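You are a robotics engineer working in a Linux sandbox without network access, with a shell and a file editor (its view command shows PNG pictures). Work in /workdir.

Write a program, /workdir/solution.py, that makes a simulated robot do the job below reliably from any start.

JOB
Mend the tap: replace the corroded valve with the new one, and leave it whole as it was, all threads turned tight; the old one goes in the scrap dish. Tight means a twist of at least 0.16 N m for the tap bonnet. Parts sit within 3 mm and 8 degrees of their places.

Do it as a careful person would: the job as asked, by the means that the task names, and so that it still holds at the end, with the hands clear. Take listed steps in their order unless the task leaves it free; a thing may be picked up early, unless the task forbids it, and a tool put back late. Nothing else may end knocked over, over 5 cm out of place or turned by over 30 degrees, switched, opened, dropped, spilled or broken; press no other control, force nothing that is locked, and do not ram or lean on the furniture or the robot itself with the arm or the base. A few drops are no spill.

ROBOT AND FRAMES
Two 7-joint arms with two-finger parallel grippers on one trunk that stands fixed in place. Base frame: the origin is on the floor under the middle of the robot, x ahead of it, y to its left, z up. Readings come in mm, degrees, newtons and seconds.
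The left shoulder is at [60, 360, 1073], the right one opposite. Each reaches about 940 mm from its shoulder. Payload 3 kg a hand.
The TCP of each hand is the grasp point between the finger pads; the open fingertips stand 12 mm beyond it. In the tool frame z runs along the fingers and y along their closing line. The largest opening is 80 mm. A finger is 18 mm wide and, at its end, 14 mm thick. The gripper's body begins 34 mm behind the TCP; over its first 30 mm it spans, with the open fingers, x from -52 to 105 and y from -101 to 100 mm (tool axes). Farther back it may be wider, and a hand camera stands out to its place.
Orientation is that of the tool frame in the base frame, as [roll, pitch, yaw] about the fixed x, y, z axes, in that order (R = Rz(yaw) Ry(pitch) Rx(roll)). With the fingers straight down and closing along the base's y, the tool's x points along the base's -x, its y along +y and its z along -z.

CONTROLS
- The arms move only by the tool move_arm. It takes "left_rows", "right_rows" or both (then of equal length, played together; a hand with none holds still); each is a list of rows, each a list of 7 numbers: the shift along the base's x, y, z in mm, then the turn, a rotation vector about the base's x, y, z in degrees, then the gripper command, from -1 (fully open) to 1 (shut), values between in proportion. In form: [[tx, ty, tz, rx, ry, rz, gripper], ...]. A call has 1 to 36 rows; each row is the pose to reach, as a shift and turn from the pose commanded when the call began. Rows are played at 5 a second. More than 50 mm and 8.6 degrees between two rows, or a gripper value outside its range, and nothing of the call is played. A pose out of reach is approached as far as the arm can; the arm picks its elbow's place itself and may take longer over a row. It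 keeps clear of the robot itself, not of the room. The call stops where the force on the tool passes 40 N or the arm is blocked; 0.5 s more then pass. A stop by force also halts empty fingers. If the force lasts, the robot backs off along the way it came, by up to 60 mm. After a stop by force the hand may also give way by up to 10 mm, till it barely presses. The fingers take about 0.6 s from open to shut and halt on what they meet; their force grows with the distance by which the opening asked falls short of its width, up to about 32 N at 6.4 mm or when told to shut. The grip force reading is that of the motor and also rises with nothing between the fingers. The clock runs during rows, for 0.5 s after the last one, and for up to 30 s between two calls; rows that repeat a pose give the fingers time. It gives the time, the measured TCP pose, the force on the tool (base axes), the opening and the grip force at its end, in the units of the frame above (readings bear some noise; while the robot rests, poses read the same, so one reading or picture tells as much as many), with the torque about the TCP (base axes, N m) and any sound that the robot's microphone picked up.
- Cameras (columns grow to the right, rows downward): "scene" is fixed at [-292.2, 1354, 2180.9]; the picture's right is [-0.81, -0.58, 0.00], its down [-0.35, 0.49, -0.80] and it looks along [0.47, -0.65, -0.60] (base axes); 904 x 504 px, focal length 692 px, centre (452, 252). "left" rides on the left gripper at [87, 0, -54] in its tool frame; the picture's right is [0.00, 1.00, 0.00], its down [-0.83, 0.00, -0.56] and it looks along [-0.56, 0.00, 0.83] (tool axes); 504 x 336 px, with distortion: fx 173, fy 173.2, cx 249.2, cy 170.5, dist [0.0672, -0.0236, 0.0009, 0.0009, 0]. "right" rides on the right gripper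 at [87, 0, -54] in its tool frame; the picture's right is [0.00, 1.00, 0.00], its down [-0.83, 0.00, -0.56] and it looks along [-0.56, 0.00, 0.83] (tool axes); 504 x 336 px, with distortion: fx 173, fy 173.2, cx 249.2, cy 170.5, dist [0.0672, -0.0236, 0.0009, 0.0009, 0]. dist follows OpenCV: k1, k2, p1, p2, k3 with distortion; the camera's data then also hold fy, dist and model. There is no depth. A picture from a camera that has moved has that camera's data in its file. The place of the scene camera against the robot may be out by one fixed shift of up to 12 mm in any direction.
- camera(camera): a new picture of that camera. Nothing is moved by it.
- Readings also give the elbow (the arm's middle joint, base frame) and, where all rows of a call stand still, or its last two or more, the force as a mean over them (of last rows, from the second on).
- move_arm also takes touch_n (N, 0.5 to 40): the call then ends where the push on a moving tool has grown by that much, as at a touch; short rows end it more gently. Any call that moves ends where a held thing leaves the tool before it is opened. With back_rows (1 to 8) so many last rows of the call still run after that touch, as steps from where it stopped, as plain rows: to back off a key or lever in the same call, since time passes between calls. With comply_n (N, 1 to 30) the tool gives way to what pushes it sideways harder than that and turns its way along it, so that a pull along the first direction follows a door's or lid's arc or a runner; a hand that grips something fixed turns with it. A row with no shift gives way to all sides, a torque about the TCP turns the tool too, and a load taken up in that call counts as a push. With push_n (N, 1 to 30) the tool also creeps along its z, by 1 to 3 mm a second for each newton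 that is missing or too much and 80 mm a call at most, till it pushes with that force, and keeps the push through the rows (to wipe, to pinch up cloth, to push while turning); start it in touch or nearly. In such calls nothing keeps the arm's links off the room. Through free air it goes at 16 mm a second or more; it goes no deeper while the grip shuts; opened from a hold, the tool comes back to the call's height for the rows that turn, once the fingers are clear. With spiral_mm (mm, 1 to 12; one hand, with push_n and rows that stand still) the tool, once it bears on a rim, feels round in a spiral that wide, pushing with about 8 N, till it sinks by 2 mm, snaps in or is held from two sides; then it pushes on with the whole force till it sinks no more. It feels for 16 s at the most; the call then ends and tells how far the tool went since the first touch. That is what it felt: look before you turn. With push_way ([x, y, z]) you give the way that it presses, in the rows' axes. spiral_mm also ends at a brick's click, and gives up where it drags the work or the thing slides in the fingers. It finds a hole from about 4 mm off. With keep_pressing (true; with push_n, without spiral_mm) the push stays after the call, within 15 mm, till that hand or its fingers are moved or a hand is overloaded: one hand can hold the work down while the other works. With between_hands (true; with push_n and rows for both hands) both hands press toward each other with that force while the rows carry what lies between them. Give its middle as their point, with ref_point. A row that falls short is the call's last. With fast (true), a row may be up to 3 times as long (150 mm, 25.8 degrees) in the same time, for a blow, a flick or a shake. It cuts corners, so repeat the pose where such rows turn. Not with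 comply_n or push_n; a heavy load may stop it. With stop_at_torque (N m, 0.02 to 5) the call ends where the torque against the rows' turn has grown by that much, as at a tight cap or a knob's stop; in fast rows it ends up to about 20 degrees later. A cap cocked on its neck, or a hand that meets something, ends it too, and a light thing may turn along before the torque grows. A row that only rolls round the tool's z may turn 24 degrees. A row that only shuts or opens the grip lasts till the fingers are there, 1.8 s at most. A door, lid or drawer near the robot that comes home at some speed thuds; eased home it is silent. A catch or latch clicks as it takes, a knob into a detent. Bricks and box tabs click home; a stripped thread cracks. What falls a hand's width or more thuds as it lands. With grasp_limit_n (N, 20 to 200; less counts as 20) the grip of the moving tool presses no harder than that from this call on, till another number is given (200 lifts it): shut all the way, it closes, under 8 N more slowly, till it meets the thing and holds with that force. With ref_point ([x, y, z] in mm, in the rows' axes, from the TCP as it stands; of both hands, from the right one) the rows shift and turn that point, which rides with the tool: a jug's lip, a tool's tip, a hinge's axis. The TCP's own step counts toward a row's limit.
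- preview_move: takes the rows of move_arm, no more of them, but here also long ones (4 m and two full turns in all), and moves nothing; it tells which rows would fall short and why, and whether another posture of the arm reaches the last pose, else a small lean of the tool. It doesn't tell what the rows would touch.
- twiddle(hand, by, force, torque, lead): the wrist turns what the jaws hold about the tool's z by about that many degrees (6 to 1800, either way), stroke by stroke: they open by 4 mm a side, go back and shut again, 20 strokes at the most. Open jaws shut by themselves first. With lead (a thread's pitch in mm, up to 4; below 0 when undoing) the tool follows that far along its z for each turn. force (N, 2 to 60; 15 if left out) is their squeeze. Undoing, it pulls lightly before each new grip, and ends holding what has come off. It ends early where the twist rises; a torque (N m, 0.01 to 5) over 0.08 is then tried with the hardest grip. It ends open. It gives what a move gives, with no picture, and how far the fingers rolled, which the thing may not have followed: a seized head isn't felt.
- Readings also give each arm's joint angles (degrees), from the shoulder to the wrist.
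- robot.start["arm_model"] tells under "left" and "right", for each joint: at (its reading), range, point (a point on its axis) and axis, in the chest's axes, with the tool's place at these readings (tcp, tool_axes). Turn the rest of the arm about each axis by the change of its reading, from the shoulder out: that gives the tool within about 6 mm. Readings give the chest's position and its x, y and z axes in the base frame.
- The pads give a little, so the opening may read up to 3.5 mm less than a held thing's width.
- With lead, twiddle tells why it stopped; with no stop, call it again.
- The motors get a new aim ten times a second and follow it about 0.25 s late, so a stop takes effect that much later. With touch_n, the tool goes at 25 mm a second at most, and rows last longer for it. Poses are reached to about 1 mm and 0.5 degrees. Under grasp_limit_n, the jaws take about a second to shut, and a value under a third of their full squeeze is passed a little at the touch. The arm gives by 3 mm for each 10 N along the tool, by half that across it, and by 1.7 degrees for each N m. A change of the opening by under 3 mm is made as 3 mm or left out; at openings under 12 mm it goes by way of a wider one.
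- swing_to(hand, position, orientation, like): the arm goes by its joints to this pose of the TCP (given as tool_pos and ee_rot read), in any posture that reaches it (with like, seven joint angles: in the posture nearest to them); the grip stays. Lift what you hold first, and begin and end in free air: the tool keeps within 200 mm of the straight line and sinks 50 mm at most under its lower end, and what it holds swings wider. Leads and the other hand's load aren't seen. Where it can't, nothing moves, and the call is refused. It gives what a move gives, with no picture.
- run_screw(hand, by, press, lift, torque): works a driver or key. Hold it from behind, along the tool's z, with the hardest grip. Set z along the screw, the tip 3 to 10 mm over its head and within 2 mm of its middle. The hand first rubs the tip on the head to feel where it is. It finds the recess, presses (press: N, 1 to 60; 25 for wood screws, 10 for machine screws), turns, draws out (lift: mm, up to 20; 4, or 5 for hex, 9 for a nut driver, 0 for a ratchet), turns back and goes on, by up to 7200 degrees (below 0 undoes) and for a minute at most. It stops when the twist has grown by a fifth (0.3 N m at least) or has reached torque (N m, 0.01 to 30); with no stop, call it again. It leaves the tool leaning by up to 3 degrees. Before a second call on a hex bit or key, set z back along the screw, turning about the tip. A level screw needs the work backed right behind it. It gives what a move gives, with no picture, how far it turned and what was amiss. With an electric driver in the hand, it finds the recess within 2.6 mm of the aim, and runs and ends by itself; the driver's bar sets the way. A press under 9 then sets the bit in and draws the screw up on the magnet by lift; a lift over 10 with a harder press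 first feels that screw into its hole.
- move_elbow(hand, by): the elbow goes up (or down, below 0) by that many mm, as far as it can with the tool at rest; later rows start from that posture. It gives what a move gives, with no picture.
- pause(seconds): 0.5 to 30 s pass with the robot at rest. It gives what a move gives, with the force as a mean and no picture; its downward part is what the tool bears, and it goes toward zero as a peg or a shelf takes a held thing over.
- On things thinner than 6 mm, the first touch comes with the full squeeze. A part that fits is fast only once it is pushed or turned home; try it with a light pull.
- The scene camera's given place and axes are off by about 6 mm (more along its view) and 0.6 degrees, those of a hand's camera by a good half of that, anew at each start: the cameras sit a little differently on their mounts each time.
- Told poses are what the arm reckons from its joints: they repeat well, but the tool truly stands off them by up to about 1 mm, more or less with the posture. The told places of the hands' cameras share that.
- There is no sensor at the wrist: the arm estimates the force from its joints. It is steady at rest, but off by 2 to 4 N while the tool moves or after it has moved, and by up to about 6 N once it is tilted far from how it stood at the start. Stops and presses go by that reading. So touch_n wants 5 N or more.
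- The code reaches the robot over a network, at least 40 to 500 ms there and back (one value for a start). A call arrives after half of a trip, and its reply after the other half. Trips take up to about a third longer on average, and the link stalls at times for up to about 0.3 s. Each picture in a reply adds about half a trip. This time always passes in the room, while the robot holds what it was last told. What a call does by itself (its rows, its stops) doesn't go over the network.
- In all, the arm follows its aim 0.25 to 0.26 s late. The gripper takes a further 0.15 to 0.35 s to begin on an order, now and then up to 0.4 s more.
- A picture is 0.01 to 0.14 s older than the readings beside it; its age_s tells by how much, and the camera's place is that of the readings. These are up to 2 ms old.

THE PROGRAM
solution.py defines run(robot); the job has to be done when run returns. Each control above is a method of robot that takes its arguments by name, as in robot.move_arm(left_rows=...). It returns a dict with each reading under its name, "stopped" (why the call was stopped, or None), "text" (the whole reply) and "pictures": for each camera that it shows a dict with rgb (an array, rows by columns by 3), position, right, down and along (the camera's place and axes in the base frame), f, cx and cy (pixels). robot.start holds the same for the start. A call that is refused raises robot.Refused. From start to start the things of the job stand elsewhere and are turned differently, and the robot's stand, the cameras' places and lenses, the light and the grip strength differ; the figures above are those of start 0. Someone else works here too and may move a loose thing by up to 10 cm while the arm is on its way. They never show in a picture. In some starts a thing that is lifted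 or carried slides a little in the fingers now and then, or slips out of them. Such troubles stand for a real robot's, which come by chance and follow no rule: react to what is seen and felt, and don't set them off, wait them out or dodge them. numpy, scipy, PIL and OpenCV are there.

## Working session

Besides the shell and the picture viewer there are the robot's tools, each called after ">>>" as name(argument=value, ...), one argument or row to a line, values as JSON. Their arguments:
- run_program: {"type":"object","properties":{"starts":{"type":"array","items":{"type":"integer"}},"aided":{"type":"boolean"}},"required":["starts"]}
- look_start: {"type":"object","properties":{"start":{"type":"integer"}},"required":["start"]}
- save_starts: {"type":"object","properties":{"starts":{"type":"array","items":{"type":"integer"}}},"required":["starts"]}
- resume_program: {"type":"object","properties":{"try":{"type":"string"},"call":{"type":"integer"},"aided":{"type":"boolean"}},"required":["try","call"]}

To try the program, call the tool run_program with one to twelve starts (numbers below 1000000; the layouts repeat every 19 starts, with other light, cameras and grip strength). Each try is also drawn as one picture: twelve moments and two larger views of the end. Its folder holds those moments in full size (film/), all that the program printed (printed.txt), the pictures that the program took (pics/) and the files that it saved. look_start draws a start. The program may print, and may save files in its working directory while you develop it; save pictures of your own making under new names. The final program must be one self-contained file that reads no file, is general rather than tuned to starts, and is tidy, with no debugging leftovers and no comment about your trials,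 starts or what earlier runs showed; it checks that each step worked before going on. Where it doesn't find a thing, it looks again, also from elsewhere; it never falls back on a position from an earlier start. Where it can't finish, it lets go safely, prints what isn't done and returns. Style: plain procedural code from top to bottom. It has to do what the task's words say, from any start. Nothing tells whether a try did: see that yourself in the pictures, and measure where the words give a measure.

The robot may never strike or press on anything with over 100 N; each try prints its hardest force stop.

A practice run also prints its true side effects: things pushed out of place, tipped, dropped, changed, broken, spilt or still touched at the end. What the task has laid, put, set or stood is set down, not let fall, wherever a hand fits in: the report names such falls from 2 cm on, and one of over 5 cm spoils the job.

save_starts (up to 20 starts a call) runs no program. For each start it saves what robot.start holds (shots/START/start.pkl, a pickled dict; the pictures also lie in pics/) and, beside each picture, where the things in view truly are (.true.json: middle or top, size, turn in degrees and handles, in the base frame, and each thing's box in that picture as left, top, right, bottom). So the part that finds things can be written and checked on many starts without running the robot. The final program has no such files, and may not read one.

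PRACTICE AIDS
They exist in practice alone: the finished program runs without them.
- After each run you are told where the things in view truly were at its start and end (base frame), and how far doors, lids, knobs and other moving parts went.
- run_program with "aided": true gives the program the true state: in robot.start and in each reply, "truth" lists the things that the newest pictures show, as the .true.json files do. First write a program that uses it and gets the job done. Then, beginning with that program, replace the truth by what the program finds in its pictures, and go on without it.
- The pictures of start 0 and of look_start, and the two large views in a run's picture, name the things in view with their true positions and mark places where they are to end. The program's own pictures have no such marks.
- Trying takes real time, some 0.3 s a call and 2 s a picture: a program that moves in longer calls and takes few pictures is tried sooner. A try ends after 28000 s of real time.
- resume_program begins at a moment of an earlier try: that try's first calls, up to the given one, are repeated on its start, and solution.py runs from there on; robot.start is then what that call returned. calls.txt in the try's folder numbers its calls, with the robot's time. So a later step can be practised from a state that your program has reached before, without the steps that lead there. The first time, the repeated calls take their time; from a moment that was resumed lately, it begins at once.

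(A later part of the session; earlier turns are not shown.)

```bash
cd /workdir && ls && cat build.sh && cat src/1_head.py src/2_see.py
```

```text
build.sh
dev
pics
runs
shots
solution.py
src
start0
#!/bin/sh
cd /workdir; cat src/[0-9]_*.py > solution.py
[ -n "$1" ] && cat dev/tail.py >> solution.py
[ -n "$2" ] && cat dev/$2.py >> solution.py
python -c "import solution" && wc -l solution.py
"""Mend the tap: swap the corroded valve for the new one, and put the old one in the scrap dish.

Lengths are in mm and angles in degrees. Unless said otherwise, places are given in the tap's
frame: the origin is on the table under the bonnet, x points away from the table's front edge,
y along the pipe toward the wooden block, and z up. A pose of the hand is [x, y, z, yaw, tilt]:
at yaw 0 the jaws close along y, and a tilt above 0 points the fingers forward.
"""
import contextlib
import itertools
from types import SimpleNamespace

import cv2
import numpy as np
from scipy import ndimage, optimize
from scipy.spatial.transform import Rotation


# ---------------------------------------------------------------- shapes

def drum(radius, low, high, top_radius=None):
    """Corners of an upright cylinder or cone."""
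    angles = np.radians(np.arange(0, 360, 22.5))
    return np.array([[r * np.cos(a), r * np.sin(a), z]
                     for r, z in ((radius, low), (top_radius or radius, high)) for a in angles])


def box(*ranges):
    """All the points with these coordinates."""
    return np.array(list(itertools.product(*ranges)), float)


def valve(name, colour, washer, hold):
    return SimpleNamespace(
        name=name, pieces=[(colour, drum(8.5, 6, 10)), (colour, drum(4, 10, 44)), (washer, drum(8.3, 0, 6))],
        height=44, rests=(0, 97), hold=hold, width=8, yaw=0, waist=(33, 8), seat=58, caught=73, under=78)


# pieces: convex pieces with their colours. rests: the pitches at which the thing can lie.
# hold, width, yaw: the height of the TCP over its foot, the opening and the hand's yaw when it is put in.
# waist: the same height and opening for taking it when it has fallen over.
# seat: the height of its foot on the tap. caught: the height below which the tap guides it.
# under: the height of the tap without it.
NEW_VALVE = valve('new valve', 'brass', 'brass', 36)
OLD_VALVE = valve('corroded valve', 'green', 'dark', 37)
BUSH = SimpleNamespace(
    name='guide bush', pieces=[('white', drum(12, 7, 19)), ('white', drum(8.7, 0, 7)),
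                               ('black', drum(4.7, 0, 0)), ('black', drum(4.7, 19, 19))],
    height=19, rests=(0, 90), hold=21.5, width=24, yaw=0, waist=(13, 24), seat=71, caught=95, under=102)
BONNET = SimpleNamespace(
    name='bonnet', pieces=[('brass', drum(17.7, 0, 36)), ('brass', drum(9, 36, 52, 5)), ('black', drum(13, 0, 0)),
                           ('dark', drum(6, -25.5, 25.5)[:, [0, 2, 1]] + [0, 0, 58])],
    height=64, rests=(0, 90, 113), hold=57, width=12, yaw=-90, waist=(30, 35), seat=76, caught=87, under=102)
DISH = SimpleNamespace(
    name='scrap dish', pieces=[('grey', box((-54, 54), (-44, 44), (0, 22)))], height=22, rests=(0,))
THINGS = (DISH, BONNET, BUSH, NEW_VALVE, OLD_VALVE)

TAP = [('grey', box((-38, 38), (-96, 96), (0, 11))), ('brass', box((-12, 12), (-80, 102), (11, 66))),
       ('brass', box((-25, 25), (45, 80), (11, 73))), ('brass', drum(18, 11, 78))]
BOLTS = np.vstack([box((-28, 28), (-88, 88), (11.3,)), box((-14, 14), (62,), (71.3,))])
BOLT_RADII = (5.3, 5.3, 5.3, 5.3, 4.2, 4.2)
TIGHT_TOP = 134          # top of the bonnet's handle when it is screwed home
PITCH = 1.5              # of the bonnet's thread
TWIST = 0.45             # N m at which the bonnet counts as tight, well over the noise of the reading
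TRIES = 10               # for each step
TABLE_RANGE = (660, 820)  # heights over the floor at which the table is looked for
TALLEST = 280            # nothing on the table is taller
LEAFLET_SLOPE = 4        # the leaflets lean back: they rise this much for each mm

# The hand without its fingers, in the tool frame: body, side box, camera and wrist.
HAND = np.vstack([box((-22, -7, 7, 22), np.linspace(-102, 102, 18), (-34,)),
                  box((-32, 32), np.linspace(-102, 102, 9), (-70, -105)),
                  box((-54, -38), (-16, 0, 16), (-40, -88)),
                  box((40, 56, 72, 90), (-16, 0, 16), (-46,)), box((108,), (-16, 0, 16), (-70,)),
                  drum(90, -110, -150), drum(60, -200, -260)])
FINGERTIPS = 12          # how far they stand beyond the TCP
FINGER_WIDTH = 18
SHOULDER = np.array([60, 360, 1073])

# Spots in the base frame from which the tap is looked for.
STANDS = ((650, 120), (430, 100), (450, 330), (650, 330), (500, -100))
# Spots and yaws from which the table is searched.
LOOKOUTS = ((-100, -100, 0), (-100, 100, 0), (40, 0, -90), (40, -60, 45), (-60, -280, -20), (-60, 260, 0), (-180, 0, 0))

# The map of the table has one cell a millimetre.
MAP_X, MAP_Y = np.arange(-380, 260), np.arange(-520, 560)
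MAP_CORNER = np.array([MAP_X[0], MAP_Y[0]])

now = SimpleNamespace()


class Stuck(Exception):
    """The job cannot go on."""


class Mishap(Stuck):
    """A step went wrong in a way that another attempt may mend."""


def spin(yaw, pitch=0):
    return Rotation.from_euler('ZY', [yaw, pitch], degrees=True)


def heading(yaw):
    return np.array([np.cos(np.radians(yaw)), np.sin(np.radians(yaw))])


def to_base(points, frame=None):
    frame = now.frame if frame is None else frame
    return np.asarray(points, float) @ spin(frame[3]).as_matrix().T + frame[:3]


def from_base(points):
    return (np.asarray(points, float) - now.frame[:3]) @ spin(now.frame[3]).as_matrix()


def placed(thing, place):
    """The pieces of a thing whose middle is at place = [x, y, z, yaw, pitch]."""
    turn = spin(place[3], place[4]).as_matrix()
    return [(colour, (corners - [0, 0, thing.height / 2]) @ turn.T + place[:3]) for colour, corners in thing.pieces]


def corners_of(thing, place):
    return np.vstack([corners for _, corners in placed(thing, place)])


def in_dish(point):
    return DISH.place is not None and (abs(spin(-DISH.place[3]).apply(point[:3] - DISH.place[:3])) < [48, 38, 22]).all()


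def obstacles(but=()):
    """The pieces of the tap and of the loose things whose place is known."""
    pieces = TAP + [('brass', drum(27 if now.stack > 110 else 13, 78, now.stack))]
    for thing in THINGS:
        if thing.place is not None and thing not in but:
            pieces += placed(thing, thing.place)
    return pieces

# ---------------------------------------------------------------- pictures

def camera_of(picture, mount=None):
    """Place and axes of a hand camera in the base frame, corrected for how it sits on its mount."""
    mount = now.mount if mount is None else mount
    axes = np.array([picture['right'], picture['down'], picture['along']], float)
    return (picture['position'] + mount[:3] @ axes,
            Rotation.from_rotvec(mount[3:], degrees=True).as_matrix().T @ axes)


def project(picture, points, mount=None):
    """Pixels of points in the base frame."""
    origin, axes = camera_of(picture, mount)
    local = (points - origin) @ axes.T
    depth = np.maximum(local[..., 2], 1e-3)
    x, y = local[..., 0] / depth, local[..., 1] / depth
    k1, k2, p1, p2, k3 = picture['dist']
    r2 = np.minimum(x * x + y * y, 3.2)
    scale = 1 + r2 * (k1 + r2 * (k2 + r2 * k3))
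    x, y = (x * scale + 2 * p1 * x * y + p2 * (r2 + 2 * x * x),
            y * scale + 2 * p2 * x * y + p1 * (r2 + 2 * y * y))
    return np.stack([picture['f'] * x + picture['cx'], picture['fy'] * y + picture['cy']], -1)


def sample(image, pixels):
    pixels = np.clip(pixels, -10, 10000).astype(np.float32)
    return cv2.remap(image, pixels[..., 0], pixels[..., 1], cv2.INTER_LINEAR)


def unhidden(picture):
    """1 where the picture isn't taken up by the hand, else 0."""
    rows, columns = np.indices(picture['rgb'].shape[:2])
    below, aside = rows - picture['cy'], abs(columns - picture['cx'])
    return ((below < 32) | (below < 115) & (aside < 52) & picture.get('open', True)).astype(np.float32)


def tap_guesses(picture):
    """The frames [x, y, z, yaw] that look most like the tap's plate in a picture."""
    blue = np.log(picture['rgb'][..., 2].astype(np.float32) + 25)
    red = np.log(picture['rgb'][..., 0].astype(np.float32) + 25)
    spots = cv2.GaussianBlur(blue, (0, 0), 1) - cv2.GaussianBlur(blue, (0, 0), 2.2)
    spots *= unhidden(picture)
    peaks = np.argwhere((spots == ndimage.maximum_filter(spots, 5)) & (spots > 0.02))
    peaks = peaks[np.argsort(-spots[tuple(peaks.T)])[:250], ::-1].astype(float)
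    if len(peaks) < 2:
        return []
    matrix = np.array([[picture['f'], 0, picture['cx']], [0, picture['fy'], picture['cy']], [0, 0, 1]])
    origin, axes = camera_of(picture)
    flat = cv2.undistortPoints(peaks[:, None], matrix, np.array(picture['dist'], float))[:, 0]
    rays = np.c_[flat, np.ones(len(flat))] @ axes
    rays = rays[rays[:, 2] < -0.5]
    rays /= -rays[:, 2:]

    # Any two spots may be the bolts at the ends of a long side: their distance then gives the height.
    first, second = np.nonzero(~np.eye(len(rays), dtype=bool))
    along = rays[second] - rays[first]
    depth = (BOLTS[1, 1] - BOLTS[0, 1]) / np.linalg.norm(along, axis=1)
    table = origin[2] - depth - BOLTS[0, 2]
    keep = (table > TABLE_RANGE[0]) & (table < TABLE_RANGE[1]) & (along[:, 1] > 0)
    if not keep.any():
        return []
    y = np.tile(along[keep] / np.linalg.norm(along[keep], axis=1)[:, None], (2, 1))
    x = np.cross(y, [0, 0, 1])
    corners = np.tile(origin + rays[first[keep]] * depth[keep, None], (2, 1))
    sides = np.repeat(BOLTS[[0, 2], 0], keep.sum())[:, None]
    middles = corners - sides * x - BOLTS[0, 1] * y - [0, 0, BOLTS[0, 2]]

    def at(image, points):
        points = (middles[:, None] + points[:, :1] * x[:, None] + points[:, 1:2] * y[:, None]
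                  + points[:, 2:] * [0, 0, 1])
        return sample(image, project(picture, points))

    def stronger(image, points, others, by):
        return np.clip((at(image, points) - at(image, others)) / by, 0, 1)

    long, short = box((-1, 1), (-70, -50, -30, -10, 10, 30, 50, 70), (10,)), box((-15, 0, 15), (-1, 1), (10,))
    rim = np.vstack([long * [31, 1, 1], short * [1, 90, 1]])
    outside = np.vstack([long * [47, 1, 1], short * [1, 106, 1]])
    pipe = box((0,), (-55, -40, -25, 0, 25), (58,))
    edge = stronger(red, outside, rim, 0.4).mean(1)
    bolts = np.minimum(stronger(blue, BOLTS[:4], BOLTS[:4] * [1, 0.86, 1], 0.3),
                       stronger(blue, BOLTS[:4], BOLTS[:4] * [0.55, 1, 1], 0.3)).mean(1)
    block = np.clip(at(ndimage.maximum_filter(spots, 3), BOLTS[4:]) / 0.08, 0, 1).mean(1)
    brass = np.clip((at(red - blue, pipe) - np.median(at(red - blue, outside), axis=1)[:, None]) / 0.3, 0, 1).mean(1)
    scores = 0.4 * edge + 0.3 * bolts + 0.15 * block + 0.15 * brass
    return [np.array([*middles[k], np.degrees(np.arctan2(x[k, 1], x[k, 0]))])
            for k in np.argsort(-scores)[:6] if scores[k] > 0.55]


def find_bolt(picture, number, reach):
    """The pixel of a bolt that lies within reach of where it should, or None."""
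    radius, cell = BOLT_RADII[number], 0.5
    inner = np.arange(-radius - 3, radius + 3 + cell / 2, cell)
    outer = inner[0] - reach + cell * np.arange(len(inner) + round(2 * reach / cell))
    pixels = project(picture, to_base(BOLTS[number] + box(outer, outer, (0,)))).reshape(len(outer), -1, 2)
    if sample(unhidden(picture), pixels).min() < 1:
        return None
    distance = np.hypot(*np.meshgrid(inner, inner))
    disc = np.clip((radius - distance) / 2 + 0.5, 0, 1).astype(np.float32)
    match = cv2.matchTemplate(sample(picture['rgb'][..., 2].astype(np.float32), pixels), disc,
                              cv2.TM_CCOEFF_NORMED, mask=(distance <= radius + 3).astype(np.float32))
    match = np.nan_to_num(match, posinf=0, neginf=0)
    i, j = np.unravel_index(match.argmax(), match.shape)
    if min(i, j) == 0 or max(i, j) == len(match) - 1 or match[i, j] < 0.8:
        return None
    peak = [k + (c - a) / 2 / max(2 * b - a - c, 1e-6)
            for k, (a, b, c) in ((i, match[i - 1:i + 2, j]), (j, match[i, j - 1:j + 2]))]
    return project(picture, to_base(BOLTS[number] + [peak[0] * cell - reach, peak[1] * cell - reach, 0]))


def calibrate(pictures, felt=False):
    """Fit the tap's frame and the camera's mount to the bolts; tell how many bolts fit.

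    With felt, the height of the frame is known by touch and stays."""
    for reach in (10, 5, 3):
        found = [(picture, number, find_bolt(picture, number, reach))
                 for picture in pictures for number in range(len(BOLTS))]
        found = [bolt for bolt in found if bolt[2] is not None]
        if len(found) < 3:
            return 0
        start = np.r_[now.frame, np.zeros(6)]
        weights = [0, 0, 10 if felt else 0, 0] + [0.08] * 3 + [0.7] * 3

        def errors(guess):
            points = to_base(BOLTS, guess[:4])
            return np.concatenate([project(picture, points[number], guess[4:]) - pixel
                                   for picture, number, pixel in found] + [weights * (guess - start)])

        fit = optimize.least_squares(errors, np.r_[now.frame, now.mount], loss='soft_l1', f_scale=0.5)
        now.frame, now.mount = fit.x[:4], fit.x[4:]
    return int((np.linalg.norm(fit.fun[:-10].reshape(-1, 2), axis=1) < 1.5).sum())


def spot_tap(picture):
    """Set the frame to the tap, if the picture shows it with at least four of its bolts."""
    best = 3, now.frame
    for frame in tap_guesses(picture):
        now.frame, now.mount = frame, np.zeros(6)
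        count = calibrate([picture])
        if count > best[0]:
            best = count, now.frame
    now.frame, now.mount = best[1], np.zeros(6)
    return best[0] > 3


def top_view(picture):
    """A picture as it falls on the table's map: where it shows wood or paper, and how much of each colour."""
    logs = np.log(cv2.GaussianBlur(picture['rgb'].astype(np.float32), (0, 0), 0.7) + 6)
    x, y, z = np.broadcast_arrays(MAP_X[:, None], MAP_Y, 0)
    pixels = project(picture, to_base(np.stack([x, y, z], -1)))
    seen = sample(unhidden(picture), pixels) > 0.99
    tones = sample(logs @ np.float32([[1, 1, 1], [0, -1, 0], [0, 0, -1]]), pixels)

    # Colours are judged against the lit wood in front of the tap and the grey of its plate.
    if now.wood is None:
        bare = tones[seen & (abs(x + 100) < 50) & (abs(y - 50) < 300)]
        now.wood = np.median(bare[bare[:, 0] >= np.median(bare[:, 0])], axis=0)
        now.neutral = min(np.median(tones[(abs(x + 29) < 5) & (abs(y + 15) < 55), 2]) - now.wood[2], -0.15)
    light, red, warm = np.moveaxis(tones - now.wood, -1, 0)
    paper = warm < 0.8 * now.neutral

    # Glare makes the wood paler and shade makes it warmer, so things are also set against the wood near them.
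    warm = warm + 0.3 * np.maximum(light, -1.2)
    wood = seen & (abs(warm) < 0.2) & (red + 0.1 * light < 0.13) & (light > -1.2) & ~paper
    weight = wood.astype(np.float32)
    warm, light = (image - cv2.blur(image * weight, (61, 61)) / (cv2.blur(weight, (61, 61)) + 0.02)
                   for image in (warm, light))
    grey = np.clip((-warm - 0.07) / 0.1, 0, 1)
    black = np.clip((-0.7 * light - warm - 0.7) / 0.4, 0, 1)
    return SimpleNamespace(
        eye=from_base(camera_of(picture)[0]), seen=seen, wood=wood, paper=paper,
        brass=np.clip((warm - 0.1) / 0.2, 0, 1), green=np.clip((-red - 0.3) / 0.2, 0, 1), grey=grey,
        black=black, dark=np.maximum(grey, black), white=grey * np.clip((light + 0.5) / 0.4, 0, 1))


def cast(view, points):
    """Where points appear on the table, seen from the camera."""
    return view.eye[:2] + (points[:, :2] - view.eye[:2]) * view.eye[2] / np.maximum(view.eye[2] - points[:, 2:], 10)


def paint(mask, corner, outline, value=1):
    hull = cv2.convexHull(np.round((outline - corner)[:, ::-1] * 16).astype(np.int32))
    cv2.fillConvexPoly(mask, hull, value, shift=4)


def in_sight(view, thing=None):
    """The cells of the map that a view shows, without the floor and what known things cover.

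    A thing that is looked for still shows in front of those of another colour."""
    colour = thing and thing.pieces[0][0]
    alike, other = np.zeros((2, *view.seen.shape), np.uint8)
    for tone, corners in obstacles([thing]):
        paint(alike if colour in (tone, None) else other, MAP_CORNER, cast(view, corners))
    if thing:
        other[getattr(view, colour) > 0.5] = 0
    if thing is BUSH:
        alike[MAP_X[:, None] > now.wall] = 1
        if DISH.place is not None:
            paint(alike, MAP_CORNER, cast(view, corners_of(DISH, DISH.place)))
    return view.seen & ~now.floor & (cv2.dilate(alike, np.ones((9, 9), np.uint8)) == 0) & (other == 0)


def likeness(thing, place, view, sight):
    """How well a thing at this place accounts for the colours in and round its outline, 0 to 1."""
    pieces = sorted(placed(thing, place), key=lambda piece: -np.linalg.norm(piece[1].mean(0) - view.eye))
    outlines = [cast(view, corners) for _, corners in pieces]
    rim = 12 if thing is DISH else 6
    low = np.floor(np.vstack(outlines).min(0)).astype(int) - rim - MAP_CORNER
    high = np.ceil(np.vstack(outlines).max(0)).astype(int) + rim + 1 - MAP_CORNER
    if (low < 0).any() or (high > sight.shape).any():
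        return 0
    window = np.s_[low[0]:high[0], low[1]:high[1]]
    labels = np.zeros(high - low, np.uint8)
    for number, outline in enumerate(outlines):
        paint(labels, MAP_CORNER + low, outline, number + 1)
    inside = (labels > 0) & sight[window]
    around = (cv2.dilate(labels, np.ones((2 * rim + 1,) * 2, np.uint8)) > 0) & (labels == 0) & sight[window]
    hits = sum(getattr(view, colour)[window][inside & (labels == number + 1)].sum()
               for number, (colour, _) in enumerate(pieces))
    hidden = (labels > 0).sum() - inside.sum()
    return hits / (inside.sum() + 0.7 * hidden + getattr(view, thing.pieces[0][0])[window][around].sum())


def climb(score, place, steps):
    """The best score near a place, and where; what has a step of 0 stays."""
    moves = np.diag(steps)[np.flatnonzero(steps)]
    fit = optimize.minimize(lambda x: -score(place + x @ moves), np.zeros(len(moves)), method='Nelder-Mead',
                            options=dict(initial_simplex=np.eye(len(moves) + 1, len(moves), -1), xatol=0.08, fatol=0.01))
    return -fit.fun, place + fit.x @ moves


def guesses(thing, eye, spot, heights, pitches):
    """Places at which the first piece of a thing would appear at this spot of the map."""
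    offset = thing.height / 2 - thing.pieces[0][1][:, 2].mean()
    for z, pitch in itertools.product(heights, pitches):
        for yaw in range(0, 360, 30) if pitch else range(0, 180, 20) if thing in (BONNET, DISH) else (0,):
            axis = spin(yaw, pitch).apply([0, 0, offset])
            yield np.array([*spot + (eye[:2] - spot) * (z - axis[2]) / eye[2] + axis[:2], z, yaw, pitch])


def find(thing, views, fallen=False):
    """How well the views agree on a place for a thing, and that place. One that has fallen may lie on the tap."""
    sights = [in_sight(view, thing) for view in views]

    def score(place):
        return np.prod([likeness(thing, place, *pair) for pair in zip(views, sights)]) ** (1 / len(views))

    colour, corners = thing.pieces[0]
    size, eye = int(np.ptp(corners[:, 1])), views[0].eye
    shown = (getattr(views[0], colour) * sights[0]).astype(np.float32)
    blobs = cv2.blur(shown, (size, size)) - cv2.blur(shown, (size * 2 + 15, size * 2 + 15))
    blobs[~now.table] = 0
    fits = []
    for _ in range(4):
        cell = np.array(np.unravel_index(blobs.argmax(), blobs.shape))
        if blobs[tuple(cell)] < 0.12:
            break
        cv2.circle(blobs, (int(cell[1]), int(cell[0])), size + 15, 0, -1)
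        ground = 4 if thing is not DISH and in_dish(np.r_[cell + MAP_CORNER, 0]) else 0
        for pitch in thing.rests:
            height = ground - corners_of(thing, [0, 0, 0, 0, pitch])[:, 2].min()
            starts = list(guesses(thing, eye, cell + MAP_CORNER, [height], [pitch]))
            best = np.argmax([score(start) for start in starts])
            for start in starts[best % 3::3] if pitch else [starts[best]]:
                fits.append(climb(score, start, [4, 4, 0, 12 * (len(starts) > 1), 0]))
        if fallen:
            starts = [start for start in guesses(thing, eye, cell + MAP_CORNER, range(15, 111, 15), (0, 50, 90, 130))
                      if (abs(start[:2]) < [55, 115]).all()]
            for start in sorted(starts, key=score)[-3:]:
                quality, place = climb(score, start, [4, 4, 6, 15, 15])
                if place[2] > 12:
                    fits.append((0.93 * quality, np.r_[place[:3], place[3] + 180 * (place[4] < 0), abs(place[4])]))
    fits = [fit for fit in fits if fit[0] and now.table[tuple(fit[1][:2].astype(int) - MAP_CORNER)]]
    return max(fits, key=lambda fit: fit[0] - np.linalg.norm(fit[1][:2] - eye[:2]) / 1500, default=(0, None))


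def map_table(views):
    """Note the table top, the floor beside it, and the foot of the leaflets that stand at its back."""
    def opened(mask, size):
        return cv2.morphologyEx(mask.astype(np.uint8), cv2.MORPH_OPEN, np.ones(size, np.uint8)) > 0

    sights = [in_sight(view) for view in views]
    wood = opened(np.any([view.wood & sight for view, sight in zip(views, sights)], 0), (9, 9))
    paper = opened(np.any([view.paper & sight for view, sight in zip(views, sights)], 0) & ~wood, (21, 61))
    paper[MAP_X < 40] = False
    paper[-1] = True
    now.wall = ndimage.grey_opening(ndimage.minimum_filter1d(MAP_X[paper.argmax(0)], 61), 201)
    ahead = MAP_X[:, None] < now.wall
    labels, _ = ndimage.label(wood & ahead)
    table = np.zeros(wood.shape, np.uint8)
    paint(table, 0, np.argwhere(labels == 1 + np.bincount(labels.ravel())[1:].argmax()))
    now.inland = ndimage.distance_transform_edt(np.pad(table, 1))[1:-1, 1:-1]
    now.table = (now.inland > 4) & ahead
    now.floor = ~now.table & (MAP_X[:, None] < now.wall - 10)
```

```bash
cd /workdir && cat src/3_move.py
```

```text
# ---------------------------------------------------------------- moving

def pose_to_base(pose):
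    return np.r_[to_base(pose[:3]), pose[3] + now.frame[3], pose[4]]


def pose_from_base(pose):
    return np.r_[from_base(pose[:3]), pose[3] - now.frame[3], pose[4]]


def attitude(pose):
    return spin(pose[3], 180 - pose[4])


def raised(pose, by):
    return np.add(pose, [0, 0, by, 0, 0])


def reading(name):
    return now.reply[f'{now.hand}_{name}']


def here():
    """The pose that the hand was last told to take."""
    return pose_from_base(now.aim)


def measured():
    """The pose that the hand reads."""
    _, y, z = Rotation.from_euler('xyz', reading('ee_rot'), degrees=True).as_matrix().T
    yaw = np.degrees(np.arctan2(-y[0], y[1]))
    tilt = np.degrees(np.arctan2(z[0] * y[1] - z[1] * y[0], -z[2]))
    return pose_from_base([*reading('tool_pos'), now.aim[3] + (yaw - now.aim[3] + 180) % 360 - 180, tilt])


def start_from_reading():
    now.aim = pose_to_base(measured())
    now.turn = Rotation.from_euler('xyz', reading('ee_rot'), degrees=True)


def rows_to(poses):
    rows = [[*pose[:3] - now.aim[:3], *(attitude(pose) * now.turn.inv()).as_rotvec(degrees=True), 1 - now.gap / 40]
            for pose in map(pose_to_base, poses)]
    return {now.hand + '_rows': np.array(rows).tolist()}


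def play(poses, **stops):
    """Run along a straight leg in one call; tell whether a touch or a twist ended it."""
    start, end = here(), poses[-1]
    now.reply = now.robot.move_arm(**rows_to(poses), **stops)
    stopped = now.reply['stopped']
    if stopped and (end != start).any():
        way = end - start
        end = start + way * np.clip((measured() - start) @ way / (way @ way), 0, 1)
    now.aim = pose_to_base(end)
    now.turn = attitude(now.aim)
    astray = np.linalg.norm((measured() - end)[:3]) > 8
    if astray:
        start_from_reading()
    if now.held and (reading('finger_gap') < 3 or 'left the tool' in (stopped or '')):
        thing, now.held = now.held, None
        thing.fell_at = here()[:2]
        raise Mishap(f'the {thing.name} slipped out of the fingers')
    if astray or stopped and not stops:
        raise Mishap(f'the hand did not get to its aim ({stopped or "out of reach"})')
    return bool(stopped)


def move(pose, step=None, turn=None, settle=0, **stops):
    """Go straight to a pose by so many mm and degrees a row; tell whether a touch or a twist ended it."""
    start, pose = here(), np.array(pose, float)
    way = pose - start
    roll = abs(way[[0, 1, 2, 4]]).max() < 0.01
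    step, turn = step or (25 if now.held else 40), turn or (19 if roll else 8)
    count = int(np.ceil(max(np.linalg.norm(way[:3]) / step, np.hypot(*way[3:]) / turn) - 0.001))
    poses = [start + way * (k + 1) / count for k in range(count)] + [pose] * settle
    size = min(36, int(175 / turn)) if np.hypot(*way[3:]) > 175 else 36
    return any(play(poses[k:k + size], **stops) for k in range(0, len(poses), size))


def lower(height, step=2.5):
    """Go straight down to a height, feeling for a touch; tell whether there was one."""
    return move(raised(here(), height - here()[2]), step, touch_n=6) or measured()[2] > height + 2.5


def jaws(gap):
    """Ask for an opening, and tell the one that the jaws come to."""
    if gap != now.gap:
        now.gap, now.held = gap, None
        play([here()])
    return reading('finger_gap')


def hold(thing, place, swing=0):
    """Note that the jaws hold a thing at this place, and by how much the hand should tilt to set it down."""
    now.load = (corners_of(thing, place) - here()[:3]) @ attitude(here()).as_matrix()
    now.held, now.level, thing.place = thing, here()[4] + swing, None


def picture():
    return dict(now.robot.camera(camera=now.hand)['pictures'][now.hand], open=now.gap == 80)


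# ---------------------------------------------------------------- planning

def attitudes(poses):
    return Rotation.from_euler('ZY', np.c_[poses[:, 3], 180 - poses[:, 4]], degrees=True).as_matrix()


def in_reach(poses):
    """For each pose, whether the left arm can take it, and rise from it."""
    x, y, z = (to_base(poses[:, :3] - 207 * attitudes(poses)[..., 2]) - SHOULDER).T
    twist = poses[:, 3] + now.frame[3] - np.degrees(np.arctan2(y, x))
    spans = np.hypot(np.hypot(x, y) - 88, [z, np.maximum(z, now.frame[2] + 400 - SHOULDER[2])])
    return (spans.min(0) > 265) & (spans.max(0) < 712) & (twist > -180) & (twist < 95)


def tilt_range(height):
    """How far the hand can tilt either way with the TCP this high over the table."""
    return -35 - 0.75 * height, 24 + 0.55 * height


def room(poses, gaps, but=()):
    """For each pose, how far the hand and its load keep from things, coming from above; below 0 they may touch."""
    fingers = box((-9, 0, 9), (-14, -0.1, 0.1, 14), (FINGERTIPS, -4, -20))
    points = np.tile(np.vstack([fingers, HAND] + ([now.load] if now.held else [])), (len(poses), 1, 1))
    points[:, :len(fingers), 1] += np.sign(fingers[:, 1]) * np.reshape(gaps, (-1, 1)) / 2
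    points = points @ attitudes(poses).transpose(0, 2, 1) + poses[:, None, :3]
    x, y, z = np.moveaxis(points, -1, 0)
    leaflets = np.maximum(np.interp(y, MAP_Y, now.wall) + z / LEAFLET_SLOPE - x, z - TALLEST).min(1)
    over_table = z[:, len(fingers):len(fingers) + len(HAND)].min(1)
    solid = np.where(over_table < 0, over_table, np.inf)
    for _, corners in obstacles(but):
        low, high = corners.min(0), corners.max(0)
        beside = abs(points - (low + high) / 2) - np.maximum((high - low) / 2, 8)
        solid = np.minimum(solid, np.maximum(beside[..., :2].max(-1), z - high[2]).min(1))
    return np.min([leaflets, solid, 5 * solid - 12], axis=0)


def choose(plans, costs, gaps, but=()):
    """Of plans, each a row of poses, the number of the one in reach with the most room for its cost; and that room."""
    plans = np.array(plans, float)
    rooms = np.full(len(plans), -np.inf)
    near = np.all([in_reach(poses) for poses in plans.transpose(1, 0, 2)], axis=0)
    if near.any():
        gaps = np.broadcast_to(gaps, len(plans))[near]
        rooms[near] = np.min([room(poses, gaps, but) for poses in plans[near].transpose(1, 0, 2)], axis=0)
    for k in np.argsort(costs - np.minimum(rooms, 15))[:min(near.sum(), 20)]:
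        way = [*np.linspace(here(), raised(plans[k, 0], 60), 6)[1:], *plans[k]]
        way = list(itertools.takewhile(lambda pose: abs(pose[3] - here()[3]) < 165, way))
        if 'fall short' not in now.robot.preview_move(**rows_to(way))['text']:
            return k, rooms[k]
    return None, -np.inf


def travel(pose, settle=0):
    """Go to a pose: straight up, across as low as there is room for, and straight down."""
    way = np.linspace(here(), pose, 25)
    way[:, 2] = way[:, 2].max()
    if abs(way[0] - way[-1]).max() > 3:
        while way[0, 2] < TALLEST + 80 and room(way, reading('finger_gap')).min() < 12:
            way[:, 2] += 10
        move(way[0])
        move(way[-1])
    move(pose, settle=settle)


def free_spot(thing):
    """A spot on the table, clear of the tap and of other things, at which the hand can turn over a thing."""
    spots = box(range(-220, 61, 20), range(-340, 341, 20))
    cells = tuple((spots - MAP_CORNER).astype(int).T)
    inland = now.inland[cells] * now.table[cells]
    spots, inland = spots[inland > 45], inland[inland > 45]
    costs = np.linalg.norm(spots, axis=1) / 60 + np.maximum(130 - inland, 0) / 15
    others = [other.place[:2] for other in THINGS if other is not thing and other.place is not None]
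    for spot in others + [(0, -60), (0, 60)]:
        costs += np.maximum((220 if thing is BONNET else 170) - np.linalg.norm(spots - spot, axis=1), 0) / 20
    plans = [[[*spot, thing.hold, yaw, 0] for yaw in (-90, -60, -30, 0)] for spot in spots]
    best, spare = choose(plans, costs, 70, [thing])
    if spare < 0:
        raise Stuck(f'there is no free spot for the {thing.name}')
    return spots[best]
```

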